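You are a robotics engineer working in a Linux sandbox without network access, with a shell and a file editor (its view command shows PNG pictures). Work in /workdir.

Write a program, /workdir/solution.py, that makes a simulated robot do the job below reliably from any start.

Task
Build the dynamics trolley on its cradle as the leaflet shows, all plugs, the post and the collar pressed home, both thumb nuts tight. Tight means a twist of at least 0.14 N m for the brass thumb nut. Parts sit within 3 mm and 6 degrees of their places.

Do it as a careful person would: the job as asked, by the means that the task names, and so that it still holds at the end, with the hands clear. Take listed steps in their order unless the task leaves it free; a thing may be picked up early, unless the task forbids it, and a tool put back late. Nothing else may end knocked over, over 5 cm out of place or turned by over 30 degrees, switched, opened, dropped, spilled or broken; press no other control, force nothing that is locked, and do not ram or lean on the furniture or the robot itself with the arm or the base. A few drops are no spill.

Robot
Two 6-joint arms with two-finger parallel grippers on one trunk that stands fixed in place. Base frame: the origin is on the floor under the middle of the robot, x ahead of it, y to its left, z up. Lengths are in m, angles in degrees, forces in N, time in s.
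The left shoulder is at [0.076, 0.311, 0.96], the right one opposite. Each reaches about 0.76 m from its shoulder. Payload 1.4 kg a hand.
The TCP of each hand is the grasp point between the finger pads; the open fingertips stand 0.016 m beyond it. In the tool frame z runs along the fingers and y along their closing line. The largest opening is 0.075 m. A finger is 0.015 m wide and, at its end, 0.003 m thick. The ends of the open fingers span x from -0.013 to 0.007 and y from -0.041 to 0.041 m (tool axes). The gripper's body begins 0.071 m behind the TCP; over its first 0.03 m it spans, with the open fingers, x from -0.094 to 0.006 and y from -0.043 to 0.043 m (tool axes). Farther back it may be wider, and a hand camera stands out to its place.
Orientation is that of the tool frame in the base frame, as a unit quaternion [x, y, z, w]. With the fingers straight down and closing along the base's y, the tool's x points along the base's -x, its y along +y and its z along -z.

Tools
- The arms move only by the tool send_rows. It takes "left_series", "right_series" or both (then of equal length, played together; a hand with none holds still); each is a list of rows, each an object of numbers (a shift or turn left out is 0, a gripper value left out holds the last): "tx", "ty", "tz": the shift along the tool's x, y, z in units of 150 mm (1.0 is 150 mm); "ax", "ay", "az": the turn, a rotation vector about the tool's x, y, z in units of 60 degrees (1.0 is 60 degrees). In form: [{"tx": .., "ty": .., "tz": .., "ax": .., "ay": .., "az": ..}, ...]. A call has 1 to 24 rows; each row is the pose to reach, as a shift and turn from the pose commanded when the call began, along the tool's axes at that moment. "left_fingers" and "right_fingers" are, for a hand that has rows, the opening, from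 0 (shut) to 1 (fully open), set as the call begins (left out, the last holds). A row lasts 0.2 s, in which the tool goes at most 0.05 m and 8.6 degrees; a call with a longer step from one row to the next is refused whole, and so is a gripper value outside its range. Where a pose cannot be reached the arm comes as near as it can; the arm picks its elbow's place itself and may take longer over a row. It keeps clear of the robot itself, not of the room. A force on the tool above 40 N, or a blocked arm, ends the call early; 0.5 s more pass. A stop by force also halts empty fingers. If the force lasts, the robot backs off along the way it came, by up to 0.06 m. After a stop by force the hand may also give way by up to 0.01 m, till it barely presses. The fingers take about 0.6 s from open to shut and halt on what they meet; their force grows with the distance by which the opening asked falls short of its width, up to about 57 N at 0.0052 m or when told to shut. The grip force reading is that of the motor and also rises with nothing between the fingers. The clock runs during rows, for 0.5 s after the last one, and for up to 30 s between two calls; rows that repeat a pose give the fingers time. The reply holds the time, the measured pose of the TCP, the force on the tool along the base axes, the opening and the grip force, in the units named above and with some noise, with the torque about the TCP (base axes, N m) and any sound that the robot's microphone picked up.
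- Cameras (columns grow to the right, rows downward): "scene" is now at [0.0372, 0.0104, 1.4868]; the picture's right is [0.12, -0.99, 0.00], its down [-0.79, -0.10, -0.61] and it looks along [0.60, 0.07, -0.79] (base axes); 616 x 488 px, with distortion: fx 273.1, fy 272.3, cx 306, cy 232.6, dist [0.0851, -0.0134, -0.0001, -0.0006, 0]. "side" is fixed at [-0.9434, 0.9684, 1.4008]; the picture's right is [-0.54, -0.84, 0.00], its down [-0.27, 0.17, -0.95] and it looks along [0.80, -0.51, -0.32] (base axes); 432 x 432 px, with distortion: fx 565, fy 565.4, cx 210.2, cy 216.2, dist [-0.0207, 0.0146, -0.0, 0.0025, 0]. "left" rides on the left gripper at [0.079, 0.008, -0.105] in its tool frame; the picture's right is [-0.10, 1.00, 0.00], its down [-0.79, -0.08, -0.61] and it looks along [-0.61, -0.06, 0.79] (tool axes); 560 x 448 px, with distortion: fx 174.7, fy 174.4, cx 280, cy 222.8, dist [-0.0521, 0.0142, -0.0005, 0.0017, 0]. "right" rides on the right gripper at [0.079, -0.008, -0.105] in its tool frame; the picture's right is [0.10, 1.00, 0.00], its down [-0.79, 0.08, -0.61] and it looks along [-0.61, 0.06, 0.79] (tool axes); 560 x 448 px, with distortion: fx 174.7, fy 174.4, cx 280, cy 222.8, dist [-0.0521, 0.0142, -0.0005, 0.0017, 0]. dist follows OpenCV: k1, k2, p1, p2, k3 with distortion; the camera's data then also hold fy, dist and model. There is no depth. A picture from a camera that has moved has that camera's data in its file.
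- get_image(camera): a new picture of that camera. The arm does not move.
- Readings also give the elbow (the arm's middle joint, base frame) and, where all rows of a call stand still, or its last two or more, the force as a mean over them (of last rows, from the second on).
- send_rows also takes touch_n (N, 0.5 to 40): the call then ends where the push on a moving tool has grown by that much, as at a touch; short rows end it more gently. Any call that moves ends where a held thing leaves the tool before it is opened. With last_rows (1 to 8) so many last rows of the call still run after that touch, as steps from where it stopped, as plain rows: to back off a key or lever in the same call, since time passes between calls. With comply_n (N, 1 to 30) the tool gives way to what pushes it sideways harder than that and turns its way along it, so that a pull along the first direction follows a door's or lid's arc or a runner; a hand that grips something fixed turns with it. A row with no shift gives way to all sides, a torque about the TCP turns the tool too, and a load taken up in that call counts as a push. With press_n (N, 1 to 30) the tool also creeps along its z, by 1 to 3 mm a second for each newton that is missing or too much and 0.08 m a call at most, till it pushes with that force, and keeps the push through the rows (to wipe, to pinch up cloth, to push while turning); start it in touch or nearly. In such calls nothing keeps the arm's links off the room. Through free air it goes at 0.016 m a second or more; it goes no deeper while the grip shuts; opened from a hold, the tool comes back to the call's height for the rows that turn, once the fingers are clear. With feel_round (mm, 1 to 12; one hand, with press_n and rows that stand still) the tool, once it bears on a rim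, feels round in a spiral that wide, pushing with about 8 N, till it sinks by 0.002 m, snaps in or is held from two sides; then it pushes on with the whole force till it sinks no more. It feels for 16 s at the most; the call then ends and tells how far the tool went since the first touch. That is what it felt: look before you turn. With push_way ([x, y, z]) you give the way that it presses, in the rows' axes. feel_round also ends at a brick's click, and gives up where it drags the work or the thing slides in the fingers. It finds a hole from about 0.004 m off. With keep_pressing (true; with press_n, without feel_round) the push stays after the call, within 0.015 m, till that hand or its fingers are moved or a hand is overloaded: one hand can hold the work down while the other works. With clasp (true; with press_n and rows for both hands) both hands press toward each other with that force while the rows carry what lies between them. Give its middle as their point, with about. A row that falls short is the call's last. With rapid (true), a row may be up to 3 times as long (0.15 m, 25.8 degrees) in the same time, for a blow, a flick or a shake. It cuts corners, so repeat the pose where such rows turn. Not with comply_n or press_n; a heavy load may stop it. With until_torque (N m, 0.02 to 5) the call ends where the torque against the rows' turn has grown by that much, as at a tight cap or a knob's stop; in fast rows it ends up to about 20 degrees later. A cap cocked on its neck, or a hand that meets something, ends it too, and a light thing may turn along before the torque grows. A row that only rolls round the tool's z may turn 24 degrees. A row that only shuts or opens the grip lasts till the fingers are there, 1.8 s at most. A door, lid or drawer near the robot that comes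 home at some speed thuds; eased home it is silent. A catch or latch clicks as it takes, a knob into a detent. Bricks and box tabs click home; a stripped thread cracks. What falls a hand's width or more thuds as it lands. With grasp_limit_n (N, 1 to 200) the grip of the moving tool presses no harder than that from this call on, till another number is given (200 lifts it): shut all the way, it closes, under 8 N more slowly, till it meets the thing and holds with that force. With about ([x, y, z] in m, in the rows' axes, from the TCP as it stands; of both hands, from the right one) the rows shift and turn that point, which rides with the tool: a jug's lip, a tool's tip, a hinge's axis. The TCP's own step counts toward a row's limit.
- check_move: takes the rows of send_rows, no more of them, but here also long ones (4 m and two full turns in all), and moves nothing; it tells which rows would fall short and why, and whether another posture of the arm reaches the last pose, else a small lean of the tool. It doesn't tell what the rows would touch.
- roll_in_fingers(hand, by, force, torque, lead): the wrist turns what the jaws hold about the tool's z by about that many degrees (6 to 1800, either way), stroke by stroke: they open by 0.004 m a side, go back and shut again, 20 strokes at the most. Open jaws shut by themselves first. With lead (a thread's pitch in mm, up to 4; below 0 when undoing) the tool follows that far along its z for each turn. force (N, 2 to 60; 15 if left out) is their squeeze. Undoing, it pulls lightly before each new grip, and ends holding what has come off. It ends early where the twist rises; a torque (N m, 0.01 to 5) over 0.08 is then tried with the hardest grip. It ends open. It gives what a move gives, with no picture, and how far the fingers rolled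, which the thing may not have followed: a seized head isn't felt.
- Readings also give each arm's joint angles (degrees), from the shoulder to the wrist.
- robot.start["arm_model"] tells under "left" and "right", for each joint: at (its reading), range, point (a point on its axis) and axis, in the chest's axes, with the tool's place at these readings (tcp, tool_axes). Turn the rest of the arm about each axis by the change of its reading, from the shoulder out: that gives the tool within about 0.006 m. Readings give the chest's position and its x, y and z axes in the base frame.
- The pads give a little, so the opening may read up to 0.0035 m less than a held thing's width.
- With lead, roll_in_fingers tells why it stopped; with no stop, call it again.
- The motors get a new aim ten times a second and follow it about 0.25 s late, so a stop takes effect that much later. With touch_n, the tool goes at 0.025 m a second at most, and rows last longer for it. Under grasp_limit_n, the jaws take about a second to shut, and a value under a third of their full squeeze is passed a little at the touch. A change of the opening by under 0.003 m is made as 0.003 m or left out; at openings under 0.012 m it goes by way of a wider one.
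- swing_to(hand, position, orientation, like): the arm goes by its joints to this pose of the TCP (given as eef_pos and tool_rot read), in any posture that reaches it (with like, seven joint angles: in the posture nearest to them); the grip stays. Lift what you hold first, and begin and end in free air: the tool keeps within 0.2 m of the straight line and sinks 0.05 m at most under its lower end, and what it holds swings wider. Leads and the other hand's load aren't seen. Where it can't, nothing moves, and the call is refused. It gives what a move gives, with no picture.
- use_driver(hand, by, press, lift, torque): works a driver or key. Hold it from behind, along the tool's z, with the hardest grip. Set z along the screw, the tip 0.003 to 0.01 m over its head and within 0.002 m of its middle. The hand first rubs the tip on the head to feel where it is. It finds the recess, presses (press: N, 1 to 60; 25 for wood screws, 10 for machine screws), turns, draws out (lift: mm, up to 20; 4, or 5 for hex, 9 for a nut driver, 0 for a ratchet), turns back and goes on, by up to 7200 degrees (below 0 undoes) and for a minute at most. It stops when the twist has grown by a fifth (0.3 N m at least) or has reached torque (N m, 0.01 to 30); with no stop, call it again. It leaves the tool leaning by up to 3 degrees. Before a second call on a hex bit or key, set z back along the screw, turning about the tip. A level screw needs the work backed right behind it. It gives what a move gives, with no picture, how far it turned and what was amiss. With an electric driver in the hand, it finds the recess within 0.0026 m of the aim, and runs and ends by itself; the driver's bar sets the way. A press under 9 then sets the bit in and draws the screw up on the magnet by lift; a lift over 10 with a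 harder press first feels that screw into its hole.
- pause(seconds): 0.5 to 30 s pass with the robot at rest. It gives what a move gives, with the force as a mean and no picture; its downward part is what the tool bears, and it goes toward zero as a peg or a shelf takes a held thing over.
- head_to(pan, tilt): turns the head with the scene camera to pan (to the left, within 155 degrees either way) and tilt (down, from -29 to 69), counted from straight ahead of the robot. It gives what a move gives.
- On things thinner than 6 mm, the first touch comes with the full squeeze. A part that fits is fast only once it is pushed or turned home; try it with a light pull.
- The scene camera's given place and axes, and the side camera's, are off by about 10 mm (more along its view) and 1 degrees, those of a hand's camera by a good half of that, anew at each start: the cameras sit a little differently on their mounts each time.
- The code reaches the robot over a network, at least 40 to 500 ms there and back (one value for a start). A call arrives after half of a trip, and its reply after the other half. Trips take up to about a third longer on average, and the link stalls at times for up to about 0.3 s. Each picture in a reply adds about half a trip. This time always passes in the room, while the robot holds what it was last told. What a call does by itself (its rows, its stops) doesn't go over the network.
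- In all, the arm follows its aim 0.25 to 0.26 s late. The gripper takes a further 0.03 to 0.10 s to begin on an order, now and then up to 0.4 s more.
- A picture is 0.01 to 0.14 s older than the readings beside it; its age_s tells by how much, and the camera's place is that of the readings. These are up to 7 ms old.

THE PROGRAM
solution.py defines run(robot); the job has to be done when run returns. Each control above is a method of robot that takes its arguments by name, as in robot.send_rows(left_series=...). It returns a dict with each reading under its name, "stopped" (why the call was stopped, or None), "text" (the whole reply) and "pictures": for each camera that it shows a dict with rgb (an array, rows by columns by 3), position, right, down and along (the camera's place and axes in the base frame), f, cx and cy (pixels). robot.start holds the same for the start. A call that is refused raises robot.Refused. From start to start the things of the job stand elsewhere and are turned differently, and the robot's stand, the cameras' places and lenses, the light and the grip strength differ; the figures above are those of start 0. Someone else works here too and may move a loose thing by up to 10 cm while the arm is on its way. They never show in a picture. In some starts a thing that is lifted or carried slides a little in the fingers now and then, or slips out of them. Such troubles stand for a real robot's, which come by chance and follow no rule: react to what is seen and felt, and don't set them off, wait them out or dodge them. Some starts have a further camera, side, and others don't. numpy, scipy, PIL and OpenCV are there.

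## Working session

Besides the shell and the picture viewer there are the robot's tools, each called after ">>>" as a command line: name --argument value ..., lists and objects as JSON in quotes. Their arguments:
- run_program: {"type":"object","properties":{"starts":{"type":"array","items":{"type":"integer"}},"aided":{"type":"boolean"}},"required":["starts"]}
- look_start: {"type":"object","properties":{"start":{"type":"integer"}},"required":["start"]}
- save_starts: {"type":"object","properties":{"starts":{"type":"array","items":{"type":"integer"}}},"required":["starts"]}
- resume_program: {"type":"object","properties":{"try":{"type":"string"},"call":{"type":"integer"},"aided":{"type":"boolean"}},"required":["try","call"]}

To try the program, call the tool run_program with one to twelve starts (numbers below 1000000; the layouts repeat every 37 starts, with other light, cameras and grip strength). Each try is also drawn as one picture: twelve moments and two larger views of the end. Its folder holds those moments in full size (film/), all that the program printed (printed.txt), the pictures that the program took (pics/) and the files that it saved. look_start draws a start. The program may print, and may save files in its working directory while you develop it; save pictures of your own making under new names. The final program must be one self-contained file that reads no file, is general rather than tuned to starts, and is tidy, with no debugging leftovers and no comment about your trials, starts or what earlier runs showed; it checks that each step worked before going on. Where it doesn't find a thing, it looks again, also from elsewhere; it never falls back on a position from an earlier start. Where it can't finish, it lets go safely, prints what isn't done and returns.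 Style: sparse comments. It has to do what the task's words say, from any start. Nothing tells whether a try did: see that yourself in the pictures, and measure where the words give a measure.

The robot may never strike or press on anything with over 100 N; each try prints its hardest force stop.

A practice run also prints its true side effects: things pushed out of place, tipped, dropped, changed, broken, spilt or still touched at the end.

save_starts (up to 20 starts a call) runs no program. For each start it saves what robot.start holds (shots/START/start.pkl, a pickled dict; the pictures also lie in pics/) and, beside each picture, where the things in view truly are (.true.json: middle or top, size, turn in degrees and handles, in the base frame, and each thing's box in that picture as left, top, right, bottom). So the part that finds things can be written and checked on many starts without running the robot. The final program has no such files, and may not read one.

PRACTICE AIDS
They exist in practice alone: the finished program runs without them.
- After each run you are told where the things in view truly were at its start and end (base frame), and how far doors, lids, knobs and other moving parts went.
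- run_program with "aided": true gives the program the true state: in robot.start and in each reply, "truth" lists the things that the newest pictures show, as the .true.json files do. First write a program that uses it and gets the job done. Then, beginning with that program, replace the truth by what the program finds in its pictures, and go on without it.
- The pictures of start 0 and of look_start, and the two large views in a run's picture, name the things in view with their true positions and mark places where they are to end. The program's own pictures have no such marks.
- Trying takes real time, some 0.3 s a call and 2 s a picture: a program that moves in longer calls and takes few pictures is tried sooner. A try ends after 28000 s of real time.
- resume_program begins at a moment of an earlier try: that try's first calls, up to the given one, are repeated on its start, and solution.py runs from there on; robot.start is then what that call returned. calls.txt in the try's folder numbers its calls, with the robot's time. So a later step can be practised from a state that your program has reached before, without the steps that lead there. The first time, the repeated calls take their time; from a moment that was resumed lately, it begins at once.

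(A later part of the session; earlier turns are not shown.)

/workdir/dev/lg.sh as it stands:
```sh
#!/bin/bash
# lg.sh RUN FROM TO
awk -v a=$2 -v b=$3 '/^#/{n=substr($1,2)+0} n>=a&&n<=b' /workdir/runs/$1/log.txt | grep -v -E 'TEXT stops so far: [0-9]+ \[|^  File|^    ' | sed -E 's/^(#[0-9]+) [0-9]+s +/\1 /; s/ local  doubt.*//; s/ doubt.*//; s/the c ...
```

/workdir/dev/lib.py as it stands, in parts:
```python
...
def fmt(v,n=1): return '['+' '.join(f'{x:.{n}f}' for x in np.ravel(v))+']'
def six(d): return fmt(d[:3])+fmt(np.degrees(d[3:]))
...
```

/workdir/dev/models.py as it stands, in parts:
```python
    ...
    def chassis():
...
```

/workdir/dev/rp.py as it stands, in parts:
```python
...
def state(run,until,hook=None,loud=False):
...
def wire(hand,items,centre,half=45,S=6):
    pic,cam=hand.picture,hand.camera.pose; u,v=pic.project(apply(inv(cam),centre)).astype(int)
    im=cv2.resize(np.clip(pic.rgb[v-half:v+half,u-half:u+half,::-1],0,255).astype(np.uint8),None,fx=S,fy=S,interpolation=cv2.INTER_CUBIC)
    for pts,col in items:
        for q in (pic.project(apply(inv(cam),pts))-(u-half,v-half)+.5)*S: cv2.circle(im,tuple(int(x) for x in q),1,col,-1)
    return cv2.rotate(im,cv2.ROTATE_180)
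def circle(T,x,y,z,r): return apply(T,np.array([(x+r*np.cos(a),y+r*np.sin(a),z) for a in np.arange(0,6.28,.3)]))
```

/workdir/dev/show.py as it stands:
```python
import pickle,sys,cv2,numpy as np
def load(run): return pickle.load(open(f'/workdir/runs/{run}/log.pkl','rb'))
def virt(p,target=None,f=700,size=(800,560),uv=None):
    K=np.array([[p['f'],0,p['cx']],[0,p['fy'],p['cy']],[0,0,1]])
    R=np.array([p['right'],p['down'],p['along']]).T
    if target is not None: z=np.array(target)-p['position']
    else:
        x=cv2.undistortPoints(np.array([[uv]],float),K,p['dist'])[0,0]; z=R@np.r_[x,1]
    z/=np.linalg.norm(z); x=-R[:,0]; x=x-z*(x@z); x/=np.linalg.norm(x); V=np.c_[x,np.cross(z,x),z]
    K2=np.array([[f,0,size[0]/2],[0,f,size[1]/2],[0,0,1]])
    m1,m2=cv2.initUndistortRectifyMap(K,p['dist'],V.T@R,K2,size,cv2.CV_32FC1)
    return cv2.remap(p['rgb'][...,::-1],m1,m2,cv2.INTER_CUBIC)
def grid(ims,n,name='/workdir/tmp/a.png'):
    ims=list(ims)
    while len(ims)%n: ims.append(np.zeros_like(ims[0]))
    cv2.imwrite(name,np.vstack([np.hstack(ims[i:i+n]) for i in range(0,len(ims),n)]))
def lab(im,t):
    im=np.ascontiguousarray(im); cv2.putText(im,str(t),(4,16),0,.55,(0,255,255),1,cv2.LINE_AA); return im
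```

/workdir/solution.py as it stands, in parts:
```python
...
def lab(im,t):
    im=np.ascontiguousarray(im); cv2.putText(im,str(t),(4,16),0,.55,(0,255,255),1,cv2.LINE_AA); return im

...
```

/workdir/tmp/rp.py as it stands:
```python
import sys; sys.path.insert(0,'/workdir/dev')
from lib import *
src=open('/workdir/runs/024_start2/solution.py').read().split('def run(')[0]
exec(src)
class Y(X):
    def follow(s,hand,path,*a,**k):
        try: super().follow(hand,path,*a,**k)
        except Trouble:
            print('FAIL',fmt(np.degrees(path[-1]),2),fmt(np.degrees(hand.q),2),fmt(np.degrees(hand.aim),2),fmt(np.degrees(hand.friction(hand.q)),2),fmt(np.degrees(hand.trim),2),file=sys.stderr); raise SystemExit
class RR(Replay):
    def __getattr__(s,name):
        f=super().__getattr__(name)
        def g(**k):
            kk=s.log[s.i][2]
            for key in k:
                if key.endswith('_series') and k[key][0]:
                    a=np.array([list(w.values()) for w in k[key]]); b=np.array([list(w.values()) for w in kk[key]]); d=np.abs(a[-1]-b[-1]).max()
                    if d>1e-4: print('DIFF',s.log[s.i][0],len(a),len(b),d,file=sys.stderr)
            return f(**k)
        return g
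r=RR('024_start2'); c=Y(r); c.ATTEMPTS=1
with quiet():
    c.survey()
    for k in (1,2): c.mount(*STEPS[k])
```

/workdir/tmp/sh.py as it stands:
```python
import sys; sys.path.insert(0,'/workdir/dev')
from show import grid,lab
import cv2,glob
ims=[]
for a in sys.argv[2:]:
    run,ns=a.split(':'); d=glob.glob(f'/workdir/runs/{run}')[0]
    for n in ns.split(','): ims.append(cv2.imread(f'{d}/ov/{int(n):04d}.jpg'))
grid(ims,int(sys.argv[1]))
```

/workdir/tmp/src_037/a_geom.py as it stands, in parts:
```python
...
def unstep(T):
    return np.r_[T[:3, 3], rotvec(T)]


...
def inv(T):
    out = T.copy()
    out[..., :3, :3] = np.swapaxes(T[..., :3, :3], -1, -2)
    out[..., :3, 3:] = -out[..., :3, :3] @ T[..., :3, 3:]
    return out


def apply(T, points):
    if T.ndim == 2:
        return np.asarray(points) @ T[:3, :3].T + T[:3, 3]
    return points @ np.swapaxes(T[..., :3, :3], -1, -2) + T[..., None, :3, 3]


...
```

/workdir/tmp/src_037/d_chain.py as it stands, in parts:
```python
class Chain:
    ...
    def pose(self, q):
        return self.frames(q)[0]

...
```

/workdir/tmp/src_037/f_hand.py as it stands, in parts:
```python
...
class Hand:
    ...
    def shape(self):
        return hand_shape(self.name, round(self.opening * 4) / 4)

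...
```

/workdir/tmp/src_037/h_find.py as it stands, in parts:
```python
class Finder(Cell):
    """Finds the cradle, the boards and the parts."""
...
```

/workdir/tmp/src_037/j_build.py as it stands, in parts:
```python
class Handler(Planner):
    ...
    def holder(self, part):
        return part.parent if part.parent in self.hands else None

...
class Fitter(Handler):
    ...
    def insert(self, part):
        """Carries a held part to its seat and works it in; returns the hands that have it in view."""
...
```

```bash
cd /workdir && cat src/i_plan.py; grep -h "PLAN tow eye" runs/03[367]*/log.txt | cut -c1-150; cat tmp/pl3.py
```

```text
Grip = collections.namedtuple('Grip', 'hand pose width')
Grips = collections.namedtuple('Grips', 'poses widths costs plain overhangs')
PAD = np.array([(x, 0, z) for x in np.arange(-9.7, 5.6) for z in np.arange(-9.5, 16) if x > -4.5 - (16 - z)])
TIPS = np.array([(-4.7, 0, 16), (5.8, 0, 16)])
PLAY = 7.0


def make_grips(kind):
    """Tool poses in the part's frame with their widths and with costs that grow as the hold gets poorer.

    plain marks a thinned choice; overhangs tell how far beside a plug's pins the pads bear."""
    grips = []
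    for frame, half, axes in kind.holds:
        for k, degrees, flip in itertools.product(map('xyz'.index, axes), range(0, 360, 10), BOTH):
            closing = flip * np.eye(3)[k]
            ahead = turn(np.eye(3)[k], degrees)[:3, :3] @ np.eye(3)[k - 1]
            facing = np.eye(4)
            facing[:3, :3] = np.c_[np.cross(closing, ahead), closing, ahead]
            reach = np.abs(ahead) @ half
            depths = np.arange(min(reach + 2.5, 13), max(3 - reach, -13), -0.5)
            points = hand_points('left', 2 * half[k] + 4)
            points = points[(points[:, 2] > -25) | (np.arange(len(points)) % 5 == 0)]
            for aside in (1, -2, -5, 4) if len(depths) else ():
                tools = facing @ np.array([at(aside, 0, depth - 16) for depth in depths])
                deepest = bisect.bisect(tools, False, key=lambda T: kind.shape.distance(apply(frame @ T, points), 3).min() > 1.2)
                for n, T in enumerate(tools[deepest::5 if reach < 9 else 7]):
                    pad = apply(T, PAD)
                    pad = pad[(np.abs(pad) <= np.maximum(half, 2.5)).all(1)]
                    if len(pad) >= 17 and kind.shape.distance(apply(frame @ T, points), 3).min() > 1.2:
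                        middle = apply(frame, pad.mean(0))
                        lever = np.cross(middle - kind.shape.centre, frame[:3, k]) * (1, 1, 1 if kind.flips else 0.3)
                        cost = 70 / len(pad) + 0.025 * norm(lever) + 0.05 * abs(aside - 1)
                        plain = degrees % 30 == 0 and aside == 1 and n % 2 == 0
                        grips.append((frame @ T, 2 * half[k], cost, plain, norm(np.maximum(np.abs(middle[:2]) - kind.row, 0))))
    return Grips(*map(np.array, zip(*grips)))


def stand_off(part, grip, back=-EZ):
    """How far the hand has to back away from a grip, along a direction in its own frame, to be clear of the part."""
    points = hand_points(grip.hand.name, 0)
    return next((d for d in range(18, 75, 4) if part.shape.distance(apply(grip.pose, points + d * back), 4).min() >= 4), 75)


class Stand:
    """How well a hand, with each of some grips, gets at a part in a given pose."""

    def __init__(self, cell, hand, part, pose, grips, widths, lift, strain, rocked=False):
        self.cell, self.hand, self.part, self.widths = cell, hand, part, widths
        self.lifts = np.array([at(z=z) for z in np.arange(0, lift + 8, 8.0)])
        self.tools = pose @ part.kind.same @ grips[:, None]
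        room = np.minimum(hand.room(self.tools), hand.room(self.lifts[-1] @ self.tools))
        for x, y in itertools.product(BOTH, BOTH) if rocked and part.kind.corner.any() else ():
            room = np.minimum(room, hand.room(self.lifts[-1] @ pose @ part.kind.rocked(x, y) @ inv(pose) @ self.tools) + 3)
        lean = np.degrees(np.arccos(np.clip(-self.tools[..., 2, 2], -1, 1)))
        q = np.nan_to_num(np.degrees(hand.joints(self.tools)))
        # A leaning tool and a stretched arm both make the hand soft and clumsy.
        costs = strain * ((lean / 40) ** 2 + 0.006 * np.maximum(60 - q[..., 2], 0) ** 2) + np.abs(q[..., 5]) / 300
        costs += 0.12 * np.maximum(16 - room, 0) + np.maximum(5 - room, 0)
        self.costs, self.room = np.where((room > -2) & (lean < 82), costs, np.inf), room
        i, s = np.nonzero(self.costs < np.inf)
        if len(i):
            gaps = cell.gaps(self.tools[i, s], hand_points(hand.name, widths[i] + PLAY, False), 5, [part])
            self.costs[i, s] += np.where(gaps > 0, 0.1 * (5 - gaps), np.inf)
        self.checked = np.zeros(self.costs.shape, bool)

    def best(self, i):
        """The cost and the tool's pose for one grip, after a close check of the clearance."""
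        while True:
            s = self.costs[i].argmin()
            if self.checked[i, s] or self.costs[i, s] == np.inf:
                return self.costs[i, s], self.tools[i, s]
            points = hand_points(self.hand.name, self.widths[i] + PLAY)
            gap = self.cell.gaps(self.lifts @ self.tools[i, s], points, 5, [self.part]).min()
            self.costs[i, s] += 0.1 * (5 - gap) ** 2 + 6 * max(1.3 - gap, 0) if gap > 0 else np.inf
            self.checked[i, s] = True

    def choice(self, extra, count):
        """The best grips here, no two alike."""
        found = []
        for i in np.argsort(self.costs.min(1) + extra):
            if len(found) >= count or self.costs[i].min() == np.inf:
                break
            unlike = np.abs(self.tools[found, 0, :3] - self.tools[i, 0, :3]) * (25, 25, 25, 1)
            if (unlike.max((1, 2)) > 5.5).all() and self.best(i)[0] < np.inf:
                found.append(i)
        return found


class Planner(Finder):
    """Chooses the grips that bring a part to its seat, from hand to hand if need be."""

    HANDOVER = 3.0

    def plan(self, part, holding=None, whim=0.0):
        """Returns a cost and the grips in turn. holding is the grip in which the part already is; whim varies the choice."""
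        kind, seat = part.kind, part.carrier.pose @ part.place
        poses, widths, costs, plain, overhangs = kind.grips
        costs = costs + whim * self.belief.random.random(len(costs))
        if holding:
            poses, widths = np.r_[poses, [holding.pose]], np.r_[widths, holding.width]
            costs, plain, overhangs = np.r_[costs, 0], np.r_[plain, False], np.r_[overhangs, 0]
        strain = 1.5 if kind.pressed else 1.0
        seats = {h: Stand(self, h, part, seat, poses, widths, part.travel + 10, strain, True) for h in self.hands}
        for stand in seats.values():
            stand.costs += 0.12 * overhangs[:, None]
        queue, order, starts, best = [], itertools.count(), {}, (np.inf, None)
        if holding:
            best = seats[holding.hand].best(len(poses) - 1)[0], [holding]
            starts[holding.hand] = [(0.0, len(poses) - 1, holding)]
        for hand in () if holding else self.hands:
            pick = Stand(self, hand, part, part.pose, poses, widths, 24, 0.5)

            def start(i):
                cost, tool = pick.best(i)
                return cost + costs[i], i, Grip(hand, inv(part.pose) @ tool, widths[i])

            floor = pick.costs.min(1) + seats[hand].costs.min(1) + costs
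            for i in np.argsort(floor):
                if floor[i] < best[0] and start(i)[0] + seats[hand].best(i)[0] < best[0]:
                    best = start(i)[0] + seats[hand].best(i)[0], [start(i)[2]]
            if best[0] > self.HANDOVER + 2:
                starts[hand] = [start(i) for i in pick.choice(costs, 70)]
        if best[0] < self.HANDOVER + 2:
            return best
        ends = {h: seats[h].choice(costs - 0.12 * overhangs, 90) for h in self.hands}
        least = {h: min([seats[h].best(i)[0] + costs[i] for i in ends[h]], default=np.inf) for h in self.hands}
        rest = {h: self.HANDOVER + min(least[self.other(h)], least[h] + self.HANDOVER + 0.4) for h in self.hands}
        for hand, options in starts.items():
            for cost, i, grip in options:
                heapq.heappush(queue, (cost + rest[hand], next(order), cost, i, [grip], False))
        middle = np.flatnonzero(plain & (costs < 1.6))
        same = kind.same[::2] if kind.round else kind.same
        done = set()
        while queue and queue[0][0] < best[0]:
            _, _, cost, i, chain, last = heapq.heappop(queue)
            grip = chain[-1]
            if not last and ((grip.hand, i) in done or len(done) >= 150):
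                continue
            if len(chain) > 1 and (self.hands_gap(*chain[-2:]) < 2.5 or self.meeting(part, *chain[-2:]) is None):
                continue
            if last:
                return cost, chain
            done.add((grip.hand, i))
            taker = self.other(grip.hand)
            others = np.union1d(middle if len(chain) < 3 else [], ends[taker]).astype(int)
            tools = same @ poses[others, None]
            gaps = self.rough_gaps(grip, taker, tools, widths[others])
            for n, j in enumerate(others):
                for s in np.argsort(-gaps[n])[:3]:
                    if gaps[n, s] > 2.5:
                        total = cost + self.HANDOVER + costs[j] + 0.15 * (8 - gaps[n, s])
                        longer = chain + [Grip(taker, tools[n, s], widths[j])]
                        if j in ends[taker]:
                            whole = total + seats[taker].best(j)[0]
                            heapq.heappush(queue, (whole, next(order), whole, j, longer, True))
                        if len(chain) < 3:
                            heapq.heappush(queue, (total + rest[taker], next(order), total, j, longer, False))
        return best

    @staticmethod
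    def rough_gaps(grip, taker, tools, widths):
        """Distances between a hand that grips and the other hand at many poses."""
        gaps = np.full(tools.shape[:2], -1.0)
        n, s = np.nonzero(tools[..., :3, 2] @ grip.pose[:3, 2] < 0.6)
        shape = hand_shape(grip.hand.name, round(grip.width + PLAY / 2))
        for fine, stride in ((False, 1), (True, 7)):
            if len(n):
                points = hand_points(taker.name, widths[n] + PLAY / 2, fine)[:, ::stride]
                gaps[n, s] = shape.distance(apply(inv(grip.pose) @ tools[n, s], points), 8).min(1)
                n, s = n[gaps[n, s] > 2.5], s[gaps[n, s] > 2.5]
        return gaps

    @staticmethod
    def hands_gap(first, second):
        """The least distance between two hands on one part, as either opens and backs away."""
        backing, least = np.array([at(z=-z) for z in (0, 10, 22, 40)]), 8
        for one, two in ((first, second), (second, first)):
            points = apply(inv(one.pose) @ two.pose @ backing, hand_points(two.hand.name, two.width + PLAY))
            least = min(least, hand_shape(one.hand.name, round(one.width)).distance(points, 8).min())
            if least < 2.5:
                break
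        return least

    def meeting(self, part, giver, taker):
        """A pose of the part over the free table at which both hands hold it at ease, or None."""
        random = np.random.default_rng(1)
        poses = np.tile(np.eye(4), (2500, 1, 1))
        poses[:, :3, :3] = Rotation.random(len(poses), random).as_matrix()
        poses[:, :3, 3] = random.uniform((-170, -60, 130), (-100, 60, 260), (len(poses), 3)) + self.cradle.pose[:3, 3] * (1, 0.5, 1)
        room = np.minimum(giver.hand.room(poses @ giver.pose), taker.hand.room(poses @ taker.pose))
        good = np.flatnonzero(room > 10)
        poses, room = poses[good], room[good]
        for grip in (giver, taker) if len(good) else ():
            room = np.minimum(room, grip.hand.room(poses @ grip.pose @ at(z=-25 - stand_off(part, grip))))
        for k in np.argsort(0.05 * poses[:, 2, 3] - np.minimum(room, 28))[:25]:
            tools = [poses[k] @ grip.pose for grip in (giver, taker)]
            free = min(self.gaps(T, hand_points(grip.hand.name, 75), 25, [part]) for T, grip in zip(tools, (giver, taker)))
            joints = giver.hand.joints(tools[0]), taker.hand.joints(tools[1])
            if room[k] > 10 and free >= 25 and self.arms_gap(giver.hand, *joints, 30, links_only=True) >= 20:
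                return poses[k]
        return None
#334 482s PLAN tow eye 15.6 [('r', 17, 10), ('l', 17, 90), ('r', 17, 150), ('l', 17, 20)] 3s
#318 532s PLAN tow eye 10.9 [('r', 31, 49), ('l', 31, 41)] 2s
#321 616s PLAN tow eye 14.7 [('r', 17, 20), ('l', 17, 90), ('r', 17, 60)] 2s
#371 697s PLAN tow eye 15.7 [('r', 17, 30), ('l', 17, 90), ('r', 17, 150), ('l', 17, 20)] 2s
#544 780s PLAN tow eye 5.9 [('r', 17, 49)] 2s
#574 835s PLAN tow eye 8.3 [('r', 17, 21), ('l', 17, 119)] 0s
#765 1206s PLAN tow eye inf [] 0s
#784 1256s PLAN tow eye inf [] 0s
#883 1516s PLAN tow eye inf [] 0s
#839 1107s PLAN tow eye 7.0 [('r', 17, 50)] 2s
#359 748s PLAN tow eye 15.6 [('r', 17, 21), ('l', 17, 89), ('r', 17, 151), ('l', 17, 21)] 2s
#388 602s PLAN tow eye 6.2 [('r', 17, 50)] 2s
#334 609s PLAN tow eye 9.9 [('r', 31, 49), ('l', 31, 41)] 3s
#355 610s PLAN tow eye 3.2 [('r', 31, 20)] 1s
#434 705s PLAN tow eye 10.8 [('r', 31, 49), ('l', 31, 41)] 2s
#546 872s PLAN tow eye 1.5 [('l', 31, 46)] 0s
#590 950s PLAN tow eye 1.3 [('l', 31, 8)] 0s
#418 632s PLAN tow eye 4.3 [('r', 17, 30)] 1s
#729 1003s PLAN tow eye 10.8 [('r', 17, 31), ('l', 17, 179), ('r', 31, 41)] 0s
#1087 1447s PLAN tow eye 3.9 [('r', 31, 8)] 0s
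#506 812s PLAN tow eye 3.5 [('r', 31, 40)] 1s
#297 462s PLAN tow eye 10.6 [('r', 17, 50)] 2s
#255 387s PLAN tow eye 15.5 [('r', 17, 20), ('l', 17, 90), ('r', 17, 150), ('l', 17, 20)] 2s
#243 473s PLAN tow eye 15.8 [('r', 17, 20), ('l', 17, 90), ('r', 17, 180), ('l', 17, 30)] 2s
#303 583s PLAN tow eye 10.0 [('r', 17, 50), ('l', 17, 136)] 0s
#232 387s PLAN tow eye 4.7 [('r', 17, 30)] 2s
#406 546s PLAN tow eye 9.9 [('r', 31, 50)] 2s
#272 419s PLAN tow eye 11.2 [('r', 31, 50), ('l', 31, 40)] 4s
#237 384s PLAN tow eye 10.9 [('r', 31, 50), ('l', 31, 40)] 2s
#307 500s PLAN tow eye 5.3 [('r', 31, 40)] 2s
#482 670s PLAN tow eye 12.4 [('r', 31, 49), ('l', 31, 31)] 4s
#335 543s PLAN tow eye 6.8 [('l', 31, 50)] 3s
#617 870s PLAN tow eye 9.3 [('l', 31, 51), ('r', 17, 179), ('l', 31, 31)] 1s
#716 1027s PLAN tow eye 1.8 [('l', 31, 14)] 0s
#1012 1353s PLAN tow eye 1.1 [('l', 31, 28)] 0s
#1308 1668s PLAN tow eye 1.0 [('l', 31, 24)] 0s
#1615 2010s PLAN tow eye 1.9 [('l', 31, 25)] 0s
#250 450s PLAN tow eye 3.6 [('r', 31, 30)] 2s
#230 423s PLAN tow eye 13.5 [('r', 17, 20), ('l', 17, 120), ('r', 17, 120), ('l', 31, 0)] 5s
#378 566s PLAN tow eye 11.9 [('r', 31, 49), ('l', 31, 41)] 2s
#232 452s PLAN tow eye 16.0 [('r', 17, 20), ('l', 17, 90), ('r', 17, 180), ('l', 17, 30)] 3s
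#251 490s PLAN tow eye 16.9 [('r', 17, 21), ('l', 17, 89), ('r', 17, 179), ('l', 17, 31)] 1s
from pl import *
ROW={'keeper':(12.5,0)}
for s in map(int,sys.argv[1:]):
    c=world(s,0); out=[]; t=time.time()
    for k in range(17):
        part=assign(c,k)
        if k in (3,4,5,6,14):
            t=time.time(); cost,chain=c.plan(part); g=chain[-1] if chain else None
            if g:
                pad=apply(g.pose,PAD); d=part.shape.distance(pad,1); pad=pad[d<0.01]
                oh=norm(np.maximum(np.abs(pad.mean(0)[:2])-ROW.get(part.name,(0,9)),0))
                out.append(f"{part.name[:4]}:{desc(c,part,part.carrier.pose@part.place,chain)}/{cost:.1f} a{len(pad)} o{oh:.0f} {time.time()-t:.0f}s".ljust(30))
            else: out.append('NONE')
        seat_it(part)
    print(str(s).ljust(2),' '.join(out),flush=True)
```

```bash
cd /workdir && bash dev/lg.sh 037_start208 330 800 | grep -v "look \|sunk\|swept" | cut -c1-170 | head -120
```

```text
#331 TEXT heard: snap [0.8 -0.6 18.4]
#331 press [0 0 -11] [-3.6 -3.7 -7.4]2 T? F[1 -1 18] [1 -1 18]
#333 HOME keeper True [-0.5 -0.1 -0.7]0 T? F[-2 -3 0]
#335 DONE 4 keeper cpu 54
#335 PLAN tow eye 6.8 [('l', 31, 50)] 3s
#343 settle 2.34 in 3
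#352 settle 3.93 in 4
#354 closed 31.2/31.4 [3.5 0.8 0.4][-0.1 0.5 -0.1]
#363 locate lr 0.52 moved [0.4 -0.9 0.5][0.3 2.8 -2.9] T? 
#366 locate lr 0.51 moved [0.2 0 -0.1][-0.4 0.1 -0.9] T? 
#368 ready [3.2 0.3 16.4]1 T? F[4 1 -1]
#386 gauge 8.5 [-1.3 0.6 6.4]2 T? F[-0 1 9]
#386 ENTER tow eye False [-1.3 0.6 6.4]2 T? F[-0 1 9] lean 51
#393 settle 1.09 in 6
#393 ready [2.8 0.5 15.2]1 T? F[2 1 -0]
#409 gauge 9.9 [0.6 1.1 7.6]2 T? F[-1 -0 10]
#409 ENTER tow eye False [0.6 1.1 7.6]2 T? F[-1 -0 10] lean 51
#412 ready [2.7 0 16.5]1 T? F[1 1 -1]
#426 gauge 10.0 [-2.8 -1.9 7.8]1 T? F[-1 -1 8]
#426 ENTER tow eye False [-2.8 -1.9 7.8]1 T? F[-1 -1 8] lean 52
#431 ready [2.1 0.6 15.1]0 T? F[-1 -1 0]
#444 gauge 8.7 [-1.6 -0.5 6.2]1 T? F[-3 -1 10]
#444 ENTER tow eye False [-1.6 -0.5 6.2]1 T? F[-3 -1 10] lean 52
#448 locate lr 0.53 moved [0.2 0 0.1][0.2 1.4 0.2] T? 
#454 settle 1.27 in 6
#454 ready [1.9 0.3 15.1]2 T? F[2 0 -1]
#471 gauge inf [-2.2 18.0 -1.1]4 T? F[-1 -1 6]
#471 ENTER tow eye False [-2.2 18.0 -1.1]4 T? F[-1 -1 6] lean 50
#479 ready [2.8 0 15.2]1 T? F[1 1 -0]
#492 gauge 10.0 [-1.4 -2.9 7.7]1 T? F[-2 0 10]
#492 ENTER tow eye False [-1.4 -2.9 7.7]1 T? F[-2 0 10] lean 53
#494 ready [2.7 -0.1 16.0]2 T? F[3 -0 -1]
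#507 gauge 9.9 [-1.8 -2.5 7.5]2 T? F[-1 0 10]
#507 ENTER tow eye False [-1.8 -2.5 7.5]2 T? F[-1 0 10] lean 52
#512 ready [2.5 0.5 15.7]1 T? F[0 -0 -1]
#525 gauge 9.4 [-1.5 -1.9 6.9]1 T? F[1 1 10]
#525 ENTER tow eye False [-1.5 -1.9 6.9]1 T? F[1 1 10] lean 53
#529 locate lr 0.54 moved [-0.1 0.2 0.2][-0.2 -1.9 0.1] T? 
#533 ready [2.3 0.3 15.0]1 T? F[-1 -0 -1]
#549 ENTER tow eye False [0.1 -1.5 8.1]1 T? F[-1 0 10] lean 52
#554 ready [3.1 0.6 16.3]0 T? F[2 -1 1]
#572 gauge 9.4 [-0.9 1.5 7.2]2 T? F[0 0 10]
#572 ENTER tow eye False [-0.9 1.5 7.2]2 T? F[0 0 10] lean 51
#578 ready [2.6 0.5 16.0]1 T? F[-1 0 -1]
#593 gauge 9.8 [-2.1 -2.6 7.4]1 T? F[-1 -0 9]
#593 ENTER tow eye False [-2.1 -2.6 7.4]1 T? F[-1 -0 9] lean 52
#595 ready [2.7 0.5 15.9]1 T? F[1 1 0]
#611 gauge 9.2 [-1.3 3.7 7.0]1 T? F[0 0 9]
#611 ENTER tow eye False [-1.3 3.7 7.0]1 T? F[0 0 9] lean 51
#612 TROUBLE Trouble the tow eye does not go in insert2086<bring2507<fit2573<act2722
Fitting the tow eye, attempt 1: the tow eye does not go in.
#617 PLAN tow eye 9.3 [('l', 31, 51), ('r', 17, 179), ('l', 31, 31)] 1s
#625 locate lr 0.62 moved [-3.4 0.3 0.3][-0.4 0.8 1.0] T? 
#628 locate lr 0.52 moved [0.3 0.1 0][0 -0.1 0.6] T? 
#633 settle 2.77 in 4
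#636 closed 17.2/17.4 [2.6 0.1 -1.7][0.3 0.1 0.6]
#642 locate rl 0.44 moved [-0.9 1.1 -0.9][0 2.9 -0.2] T? 
#649 locate rl 0.50 moved [0 -0.2 0.1][0.8 -0.2 -0.9] T? 
#653 locate rl 0.48 moved [-0.1 0 0.2][1.1 -0.3 -0.2] T? 
#660 closed 31.6/31.4 [1.0 2.1 -2.2][-0.4 -0.2 -0.1]
#666 locate lr 0.64 moved [-0.5 -0.3 -0.6][-1.3 1.7 0.5] T? 
#670 locate l 0.59 moved [-0.1 -0.3 -0.6][0.8 0 -0.3] T? 
#672 locate l 0.61 moved [-0.1 0 -0.7][0.8 -0.1 -0.1] T? 
#678 settle 4.82 in 6
#678 ready [5.4 -3.1 17.9]2 T? F[-2 3 -1]
#695 gauge 7.4 [0.1 -1.5 5.6]1 T? F[-3 3 8]
#695 ENTER tow eye True [0.1 -1.5 5.6]1 T? F[-3 3 8] lean 30
#698 press [0 0 -11] [3.5 -1.9 4.0]1 T? F[-3 -0 16] [-3 -0 16]
#699 press [0 0 -15] [3.6 -1.7 2.9]1 T? F[-1 1 19] [-1 1 19]
#700 press [1 3 -15] [4.1 -0.1 3.0]1 T? F[-0 -6 20] [-0 -6 20]
#701 press [-1 -3 -15] [3.4 -4.2 2.6]1 T? F[-1 4 19] [-1 4 19]
#704 locate l 0.58 moved [0.5 -0.2 -0.8][-0.3 0.9 -0.1] T? 
#704 DRAW OUT tow eye
#706 TROUBLE Trouble the tow eye has come out of its seat press_home2270<press_home2712<insert2080<bring2507<fit2573<act2722
Fitting the tow eye, attempt 2: the tow eye has come out of its seat.
#716 pins tow eye kept
#716 PLAN tow eye 1.8 [('l', 31, 14)] 0s
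#724 closed 31.2/31.4 [0.3 0.1 -0.2][0.1 -0.1 -0.2]
#732 locate lr 0.49 moved [0 -0.5 -0.3][-0.1 -0.3 -1.1] T? 
#735 locate lr 0.51 moved [0.3 0.1 -0.4][0.5 -0.6 0.2] T? 
#738 ready [1.9 -0.7 15.3]1 T? F[-2 0 -0]
#753 gauge 8.6 [-2.4 -4.0 7.8]1 T? F[-3 1 9]
#753 ENTER tow eye False [-2.4 -4.0 7.8]1 T? F[-3 1 9] lean 21
#761 settle 1.36 in 6
#761 ready [1.7 -0.7 15.8]1 T? F[0 0 0]
#779 gauge 9.2 [-2.3 -3.6 7.7]2 T? F[-2 2 9]
#779 ENTER tow eye False [-2.3 -3.6 7.7]2 T? F[-2 2 9] lean 21
#784 ready [2.7 -1.4 15.9]1 T? F[1 -0 -1]
```

```bash
cd /workdir && bash dev/lg.sh 037_start208 800 1800 | grep "ENTER\|TROUBLE\|PLAN\|locate\|closed\|DONE\|press\|pins" | cut -c1-130 | head -90; cd tmp; python3 sh.py 4 037_start208:362,363,665,666,731,732,734,735
```

```text
#802 ENTER tow eye False [-2.1 -2.6 7.4]1 T? F[-3 1 8] lean 20
#829 ENTER tow eye False [-2.1 -2.5 7.2]1 T? F[-3 2 10] lean 20
#833 locate lr 0.59 moved [2.2 0.3 0.5][0.4 -7.3 0.4] T? 
#854 ENTER tow eye False [3.8 -4.9 7.5]6 T? F[-1 0 9] lean 23
#874 ENTER tow eye False [-1.8 -4.4 7.2]1 T? F[-4 2 10] lean 28
#900 ENTER tow eye False [-2.0 -3.7 7.4]2 T? F[-2 1 8] lean 27
#925 ENTER tow eye False [-1.0 -4.1 7.2]2 T? F[-4 2 10] lean 27
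#929 locate lr 0.56 moved [0.3 -0.1 0.6][0.2 -1.6 -0.1] T? 
#949 ENTER tow eye False [-1.6 -3.6 5.7]2 T? F[-3 1 8] lean 28
#966 ENTER tow eye False [-1.2 -3.7 7.3]2 T? F[-3 1 8] lean 29
#986 ENTER tow eye False [-0.8 -4.4 7.4]2 T? F[-0 -2 9] lean 29
#1008 ENTER tow eye False [-2.8 -4.3 6.2]2 T? F[-3 -0 9] lean 29
#1009 TROUBLE Trouble the tow eye does not go in insert2086<bring2507<fit2573<act2722
#1012 PLAN tow eye 1.1 [('l', 31, 28)] 0s
#1017 locate lr 0.54 moved [-0.2 -0.1 -0.2][0.1 0.2 -0.1] T? 
#1020 locate lr 0.56 moved [-0.4 0 0.5][0.1 1.0 -0.2] T? 
#1039 ENTER tow eye False [-0.7 -3.8 6.7]0 T? F[-2 0 9] lean 28
#1063 ENTER tow eye False [1.7 -3.3 8.0]1 T? F[-3 0 10] lean 27
#1085 ENTER tow eye False [1.1 -1.4 8.1]1 T? F[-1 1 8] lean 28
#1101 ENTER tow eye False [-0.7 -2.6 8.0]1 T? F[0 -0 8] lean 27
#1105 locate lr 0.57 moved [0.5 0.1 -0.1][0.2 -0.9 0.1] T? 
#1126 ENTER tow eye False [-0.2 -3.0 7.8]1 T? F[1 -3 10] lean 29
#1157 ENTER tow eye False [0.4 -2.8 7.7]2 T? F[1 -1 9] lean 28
#1179 ENTER tow eye False [-0.8 -3.2 8.0]1 T? F[-3 1 8] lean 29
#1201 ENTER tow eye False [-1.0 -2.5 7.6]1 T? F[-2 1 8] lean 29
#1205 locate lr 0.58 moved [-0.7 0.1 -0.3][0.2 2.3 -0.1] T? 
#1233 ENTER tow eye False [-1.8 -0.8 7.7]2 T? F[-2 1 9] lean 27
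#1261 ENTER tow eye False [-1.7 -0.2 8.1]2 T? F[-3 2 9] lean 27
#1278 ENTER tow eye False [-0.2 -2.7 7.7]2 T? F[2 -2 9] lean 26
#1304 ENTER tow eye False [-1.0 -2.1 7.9]3 T? F[-2 1 8] lean 24
#1305 TROUBLE Trouble the tow eye does not go in insert2086<bring2507<fit2573<act2722
#1308 PLAN tow eye 1.0 [('l', 31, 24)] 0s
#1313 locate lr 0.58 moved [-0.9 -0.1 0.2][0.2 1.3 -1.1] T? 
#1316 locate lr 0.52 moved [0.3 0.2 0][0.5 0 0.1] T? 
#1343 ENTER tow eye False [1.2 -3.3 7.7]0 T? F[0 -0 8] lean 26
#1364 ENTER tow eye False [-0.3 -2.4 7.9]2 T? F[2 -2 9] lean 25
#1389 ENTER tow eye False [-1.0 -3.3 8.4]1 T? F[1 -1 9] lean 26
#1413 ENTER tow eye False [-0.9 -1.7 8.0]1 T? F[1 -2 8] lean 26
#1417 locate lr 0.53 moved [0.4 0 -0.4][0 -0.9 -0.3] T? 
#1435 ENTER tow eye False [-2.1 -3.4 6.8]1 T? F[3 -3 11] lean 27
#1451 ENTER tow eye False [-0.1 -4.4 6.0]1 T? F[-1 -0 9] lean 26
#1464 ENTER tow eye False [-1.9 -2.3 7.3]1 T? F[-2 1 8] lean 27
#1490 ENTER tow eye False [0.3 -0.1 6.9]1 T? F[1 -2 9] lean 27
#1494 locate lr 0.54 moved [0.9 0 0.1][-0.1 -2.5 0.5] T? 
#1525 ENTER tow eye False [-1.1 -1.6 6.8]1 T? F[-1 0 7] lean 29
#1544 ENTER tow eye False [-1.2 -2.6 7.9]1 T? F[-3 0 8] lean 29
#1566 ENTER tow eye False [-1.4 -3.6 7.5]1 T? F[0 -1 8] lean 29
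#1601 ENTER tow eye False [-4.1 0.6 7.7]2 T? F[1 -3 9] lean 30
#1602 TROUBLE Trouble the tow eye does not go in insert2086<bring2507<fit2573<act2722
#1615 pins tow eye kept
#1615 PLAN tow eye 1.9 [('l', 31, 25)] 0s
#1629 closed 31.2/31.4 [0.9 1.6 -2.1][0.1 -0.6 -0.5]
#1637 locate lr 0.51 moved [0.3 -0.1 0.9][0.1 1.5 0.1] T? 
#1640 locate lr 0.52 moved [0.1 0.1 -0.3][0.5 -0.6 -0.2] T? 
#1662 ENTER tow eye True [-1.9 1.9 5.5]1 T? F[0 1 8] lean 11
#1665 press [0 0 -11] [-2.5 1.3 1.4]1 T? F[1 -1 14] [1 -1 14]
#1666 press [0 0 -15] [-2.7 1.9 -1.8]1 T? F[0 -1 20] [0 -1 20]
#1670 DONE 5 tow eye cpu 117
#1670 PLAN buffer 1.3 [('r', 31, 11)] 2s
#1683 closed 31.2/31.4 [-0.1 0.5 0.5][-0.2 0 -0.3]
#1691 locate rl 0.50 moved [-0.8 -0.1 -0.9][-0.7 -1.9 0.1] T? 
#1694 locate rl 0.49 moved [0.2 -0.1 -0.2][0.2 0 0.3] T? 
#1722 ENTER buffer True [-2.4 -0.3 2.0]1 T? F[-3 -2 8] lean 12
#1724 press [0 0 -11] [-3.0 -1.2 -1.0]2 T? F[-2 -0 15] [-2 -0 15]
#1725 press [0 0 -15] [-4.0 -0.8 -5.5]2 T? F[-3 -2 20] [-3 -2 20]
#1729 DONE 6 buffer cpu 124
#1729 PLAN deck 1.3 [('l', 54, 0)] 2s
#1738 closed 53.8/54.0 [0.5 -0.2 0.3][0 0.4 0.5]
#1747 locate lr 0.36 moved [0 0 -0.3][-0.4 0.2 0] T? 
#1750 locate lr 0.36 moved [0 -0.1 0][-0.1 0 -0.1] T? 
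#1754 ENTER deck True [-0.8 0.2 12.3]0 T? F[-3 2 -0] lean 0
#1762 locate lr 0.67 moved [-0.5 0.1 -0.1][1.1 -0.3 -0.1] T? 
#1764 DONE 7 deck cpu 133
#1764 PLAN nut 2.8 [('l', 21, 10)] 1s
#1776 closed 20.7/21.0 [-0.8 -0.1 -0.3][0.1 0.2 -0.1]
#1785 locate lr 0.48 moved [0.2 0 1.5][0.9 0.6 0.6] T? 
#1788 locate lr 0.50 moved [0.2 0 0.1][0.3 -0.5 0.4] T? 
```

View /workdir/tmp/a.png

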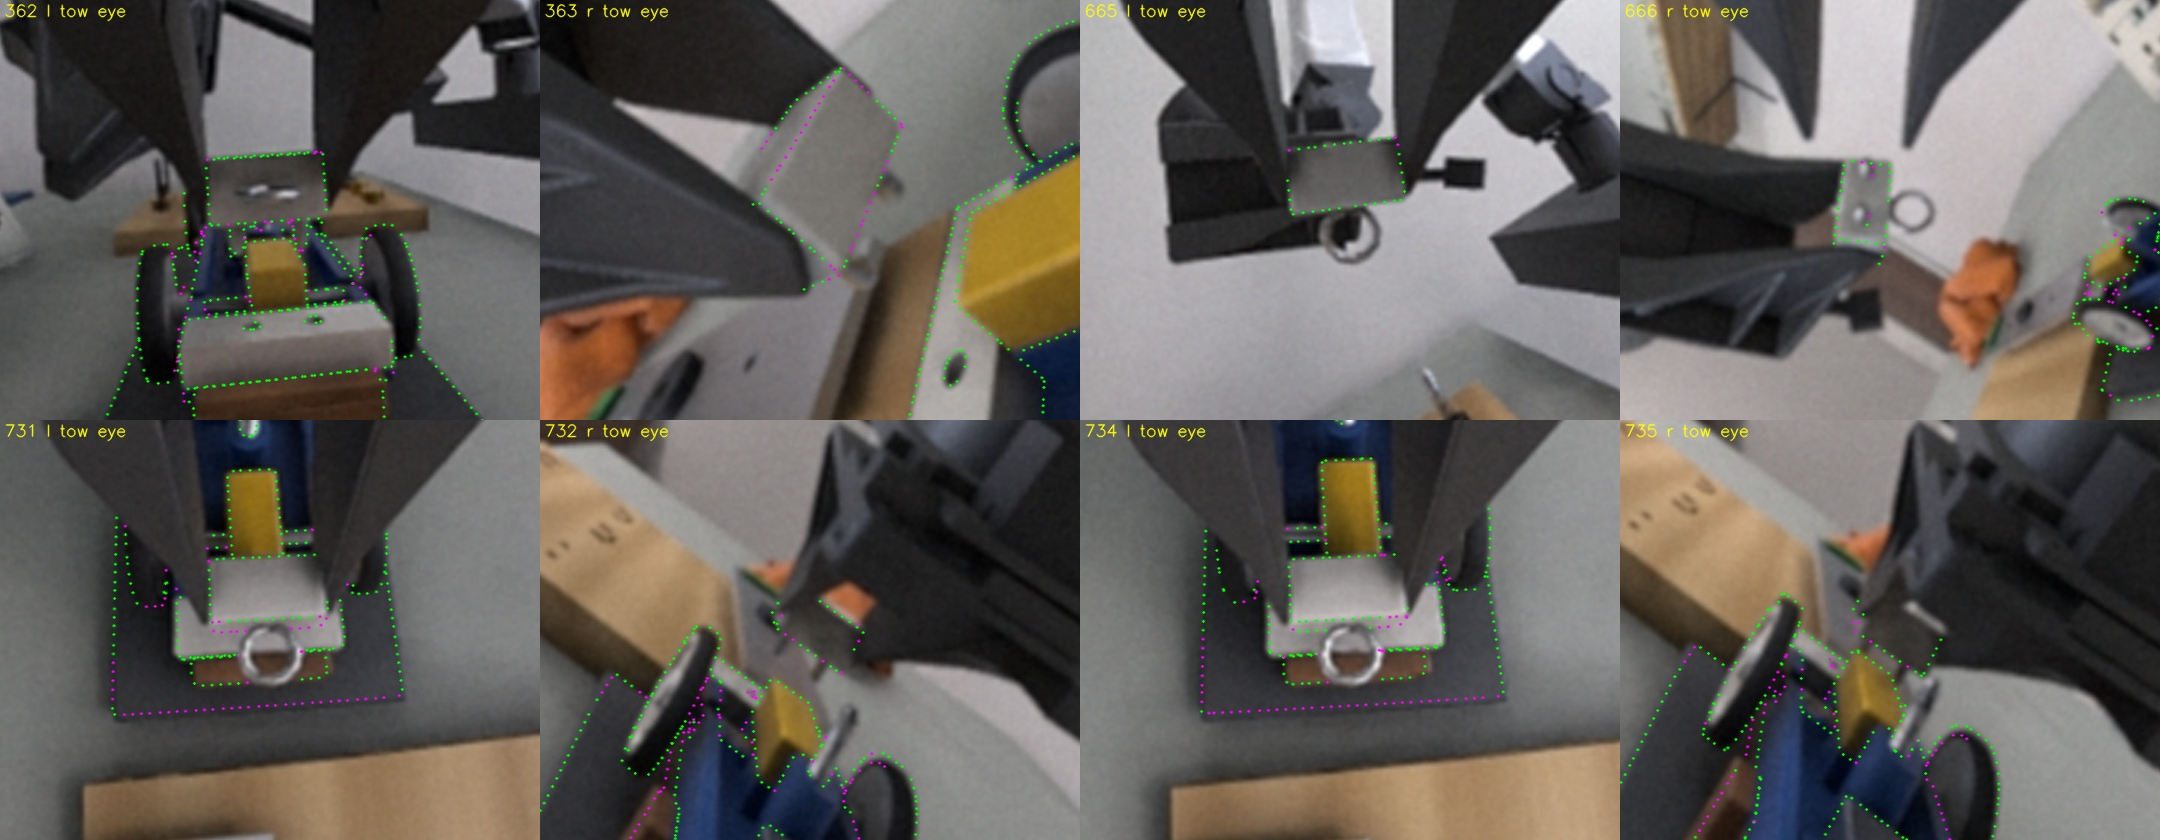

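```bash
cd /workdir/tmp && cat > d4.py <<'EOF'
import sys; sys.path.insert(0,'/workdir/dev')
from rp import *
import rp
ims=[]
lo=Finder.locate
def locate(s,part,eyes,*a,**k):
    r=lo(s,part,eyes,*a,**k)
    if part.name=='tow eye' and s.holder(part):
        h=s.holder(part)
        print('   ##',s.robot.n,'chassis',six(unstep(s.chassis.local)),'inhand',six(unstep(inv(part.local))),'err',fmt(np.degrees(h.error)),file=sys.stderr)
        if s.robot.n in (363,366,732,735,833,929,1020,1637,1640):
            for e in eyes:
                its=[]
                for x in (-9,9):
                    its+=[(circle(part.pose,0,x,-10,0.7),(0,0,255)),(circle(part.pose,0,x,0,2),(0,0,255)),(circle(s.chassis.pose,-120,x,50.7,2.7),(255,0,0))]
                its+=[(circle(part.pose,-18,0,9,7),(0,255,255)),(apply(part.pose,part.shape.solids[0].corners),(0,255,0))]
                ims.append(lab(wire(e,its,part.pose[:3,3],32,7),f'{s.robot.n} {e.name[0]}'))
    return r
Finder.locate=locate
c=state("037_start208",1642)
grid(ims,6)
EOF
SRC=/workdir/tmp/src_037 python3 d4.py 2>&1 | cut -c1-200
```

```text
   ## 363 chassis [-0.3 -0.5 0.4][-0.1 -0.0 0.3] inhand [-10.4 -0.1 15.0][-3.7 127.7 1.1] err [-0.6 -0.1 0.5 -0.7 -1.2 -0.3]
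   ## 366 chassis [-0.3 -0.4 0.4][-0.1 -0.0 0.3] inhand [-10.7 -0.3 15.1][-4.4 127.5 1.9] err [-0.5 -0.0 0.5 -0.9 -1.2 -0.3]
   ## 448 chassis [-0.2 -0.4 0.4][-0.0 -0.0 0.3] inhand [-11.3 -0.2 14.7][-4.4 126.2 1.6] err [-0.3 0.2 0.0 -0.2 -0.7 -0.3]
   ## 529 chassis [-0.2 -0.4 0.5][-0.0 -0.0 0.3] inhand [-10.7 -0.5 14.8][-4.2 128.1 1.8] err [-0.3 0.2 -0.1 -0.1 -0.8 -0.4]
   ## 625 chassis [-0.2 -0.4 0.4][-0.0 -0.0 0.3] inhand [-7.6 -0.8 14.4][-3.0 127.3 1.7] err [-0.5 -0.2 0.7 -1.8 -0.9 0.7]
   ## 628 chassis [-0.2 -0.4 0.4][-0.0 -0.0 0.3] inhand [-8.0 -0.8 14.5][-2.3 127.5 1.4] err [-0.4 -0.1 0.7 -1.8 -0.9 0.7]
   ## 642 chassis [-0.2 -0.4 0.4][-0.0 -0.0 0.3] inhand [0.7 -2.3 -9.4][3.1 -2.5 -89.2] err [-0.5 1.5 -0.3 1.5 0.3 0.2]
   ## 649 chassis [-0.2 -0.4 0.4][-0.0 -0.0 0.3] inhand [0.7 -2.2 -9.4][2.3 -3.0 -88.3] err [-0.2 1.2 -0.2 1.4 -0.4 -0.0]
   ## 653 chassis [-0.2 -0.4 0.4][-0.0 -0.0 0.4] inhand [0.7 -2.3 -9.6][1.2 -3.6 -88.0] err [-0.2 1.2 -0.2 1.4 -0.4 -0.0]
   ## 666 chassis [-0.2 -0.4 0.4][-0.0 -0.0 0.4] inhand [5.9 -0.5 23.4][-3.8 -150.6 -0.4] err [-0.1 -0.2 0.7 -0.4 -0.6 -0.2]
   ## 670 chassis [-0.2 -0.4 0.4][-0.0 -0.0 0.4] inhand [6.0 0.2 23.9][-3.6 -150.6 0.7] err [-0.6 -0.0 0.1 -1.0 -1.5 -0.3]
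   ## 672 chassis [-0.2 -0.4 0.4][-0.0 -0.0 0.4] inhand [6.1 0.5 24.7][-3.7 -150.5 1.8] err [-0.8 -0.1 0.1 -1.1 -1.8 -0.7]
   ## 704 chassis [-0.2 -0.4 0.4][-0.0 -0.0 0.3] inhand [5.3 0.6 25.5][-3.5 -151.4 1.4] err [-0.4 -0.3 0.7 -1.3 -1.2 0.5]
   ## 732 chassis [-0.1 -0.3 0.3][0.0 -0.1 0.3] inhand [3.4 0.7 21.9][2.8 -160.1 -0.2] err [-0.0 -0.3 0.6 -1.1 -0.9 0.8]
   ## 735 chassis [-0.1 -0.3 0.3][0.0 -0.1 0.3] inhand [3.4 0.7 22.2][2.5 -159.3 0.2] err [-0.0 -0.4 0.9 -1.3 -0.3 1.1]
Traceback (most recent call last):
  File "/workdir/tmp/d4.py", line 20, in <module>
    c=state("037_start208",1642)
  File "/workdir/dev/rp.py", line 14, in state
    while c.todo: c.mount(*c.todo[0]); del c.todo[0]
                  ~~~~~~~^^^^^^^^^^^^
  File "/workdir/dev/lib.py", line 133, in mount
    super().mount(name,*a); s.say('DONE',len(STEPS)-len(s.todo),name,f'cpu {time.process_time():.0f}')
    ~~~~~~~~~~~~~^^^^^^^^^
  File "/workdir/tmp/src_037/l_run.py", line 126, in mount
    self.persist(f'fitting the {name}', fit)
    ~~~~~~~~~~~~^^^^^^^^^^^^^^^^^^^^^^^^^^^^
  File "/workdir/dev/lib.py", line 131, in persist
    return super().persist(what,act)
           ~~~~~~~~~~~~~~~^^^^^^^^^^
  File "/workdir/tmp/src_037/l_run.py", line 97, in persist
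    return action(attempt)
  File "/workdir/dev/lib.py", line 128, in act
    try: return action(attempt)
                ~~~~~~^^^^^^^^^
  File "/workdir/tmp/src_037/l_run.py", line 120, in fit
    eyes = self.bring(part, attempt) if not part.seated else []
           ~~~~~~~~~~^^^^^^^^^^^^^^^
  File "/workdir/tmp/src_037/l_run.py", line 54, in bring
    eyes = self.insert(part)
  File "/workdir/tmp/src_037/j_build.py", line 337, in insert
    for _ in (self.tip_in if part.kind.corner.any() else self.peck)(part, eyes):
             ~~~~~~~~~~~~~~~~~~~~~~~~~~~~~~~~~~~~~~~~~~~~~~~~~~~~~~^^^^^^^^^^^^
  File "/workdir/tmp/src_037/j_build.py", line 412, in peck
    self.sweep(part)
    ~~~~~~~~~~^^^^^^
  File "/workdir/dev/lib.py", line 106, in sweep
    n=s.robot.n; super().sweep(part,*a)
                 ~~~~~~~~~~~~~^^^^^^^^^
  File "/workdir/tmp/src_037/j_build.py", line 435, in sweep
    place, last = draw_to(lead), way
                  ~~~~~~~^^^^^^
  File "/workdir/tmp/src_037/j_build.py", line 426, in draw_to
    self.send(hand, [(hand.aim + aim) / 2, aim])
    ~~~~~~~~~^^^^^^^^^^^^^^^^^^^^^^^^^^^^^^^^^^^
  File "/workdir/tmp/src_037/g_cell.py", line 126, in send
    reply = self.call(self.robot.send_rows, **{hand.name + '_series': series}, **options)
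  File "/workdir/dev/lib.py", line 70, in call
    r=super().call(control,**k)
  File "/workdir/tmp/src_037/g_cell.py", line 98, in call
    reply = control(**arguments)
  File "/workdir/dev/lib.py", line 227, in f
    s.n+=1; nm,kk,r=s.log[s.n]; assert nm==name,(s.n,nm,name)
                                       ^^^^^^^^
AssertionError: (779, 'get_image', 'send_rows')
```

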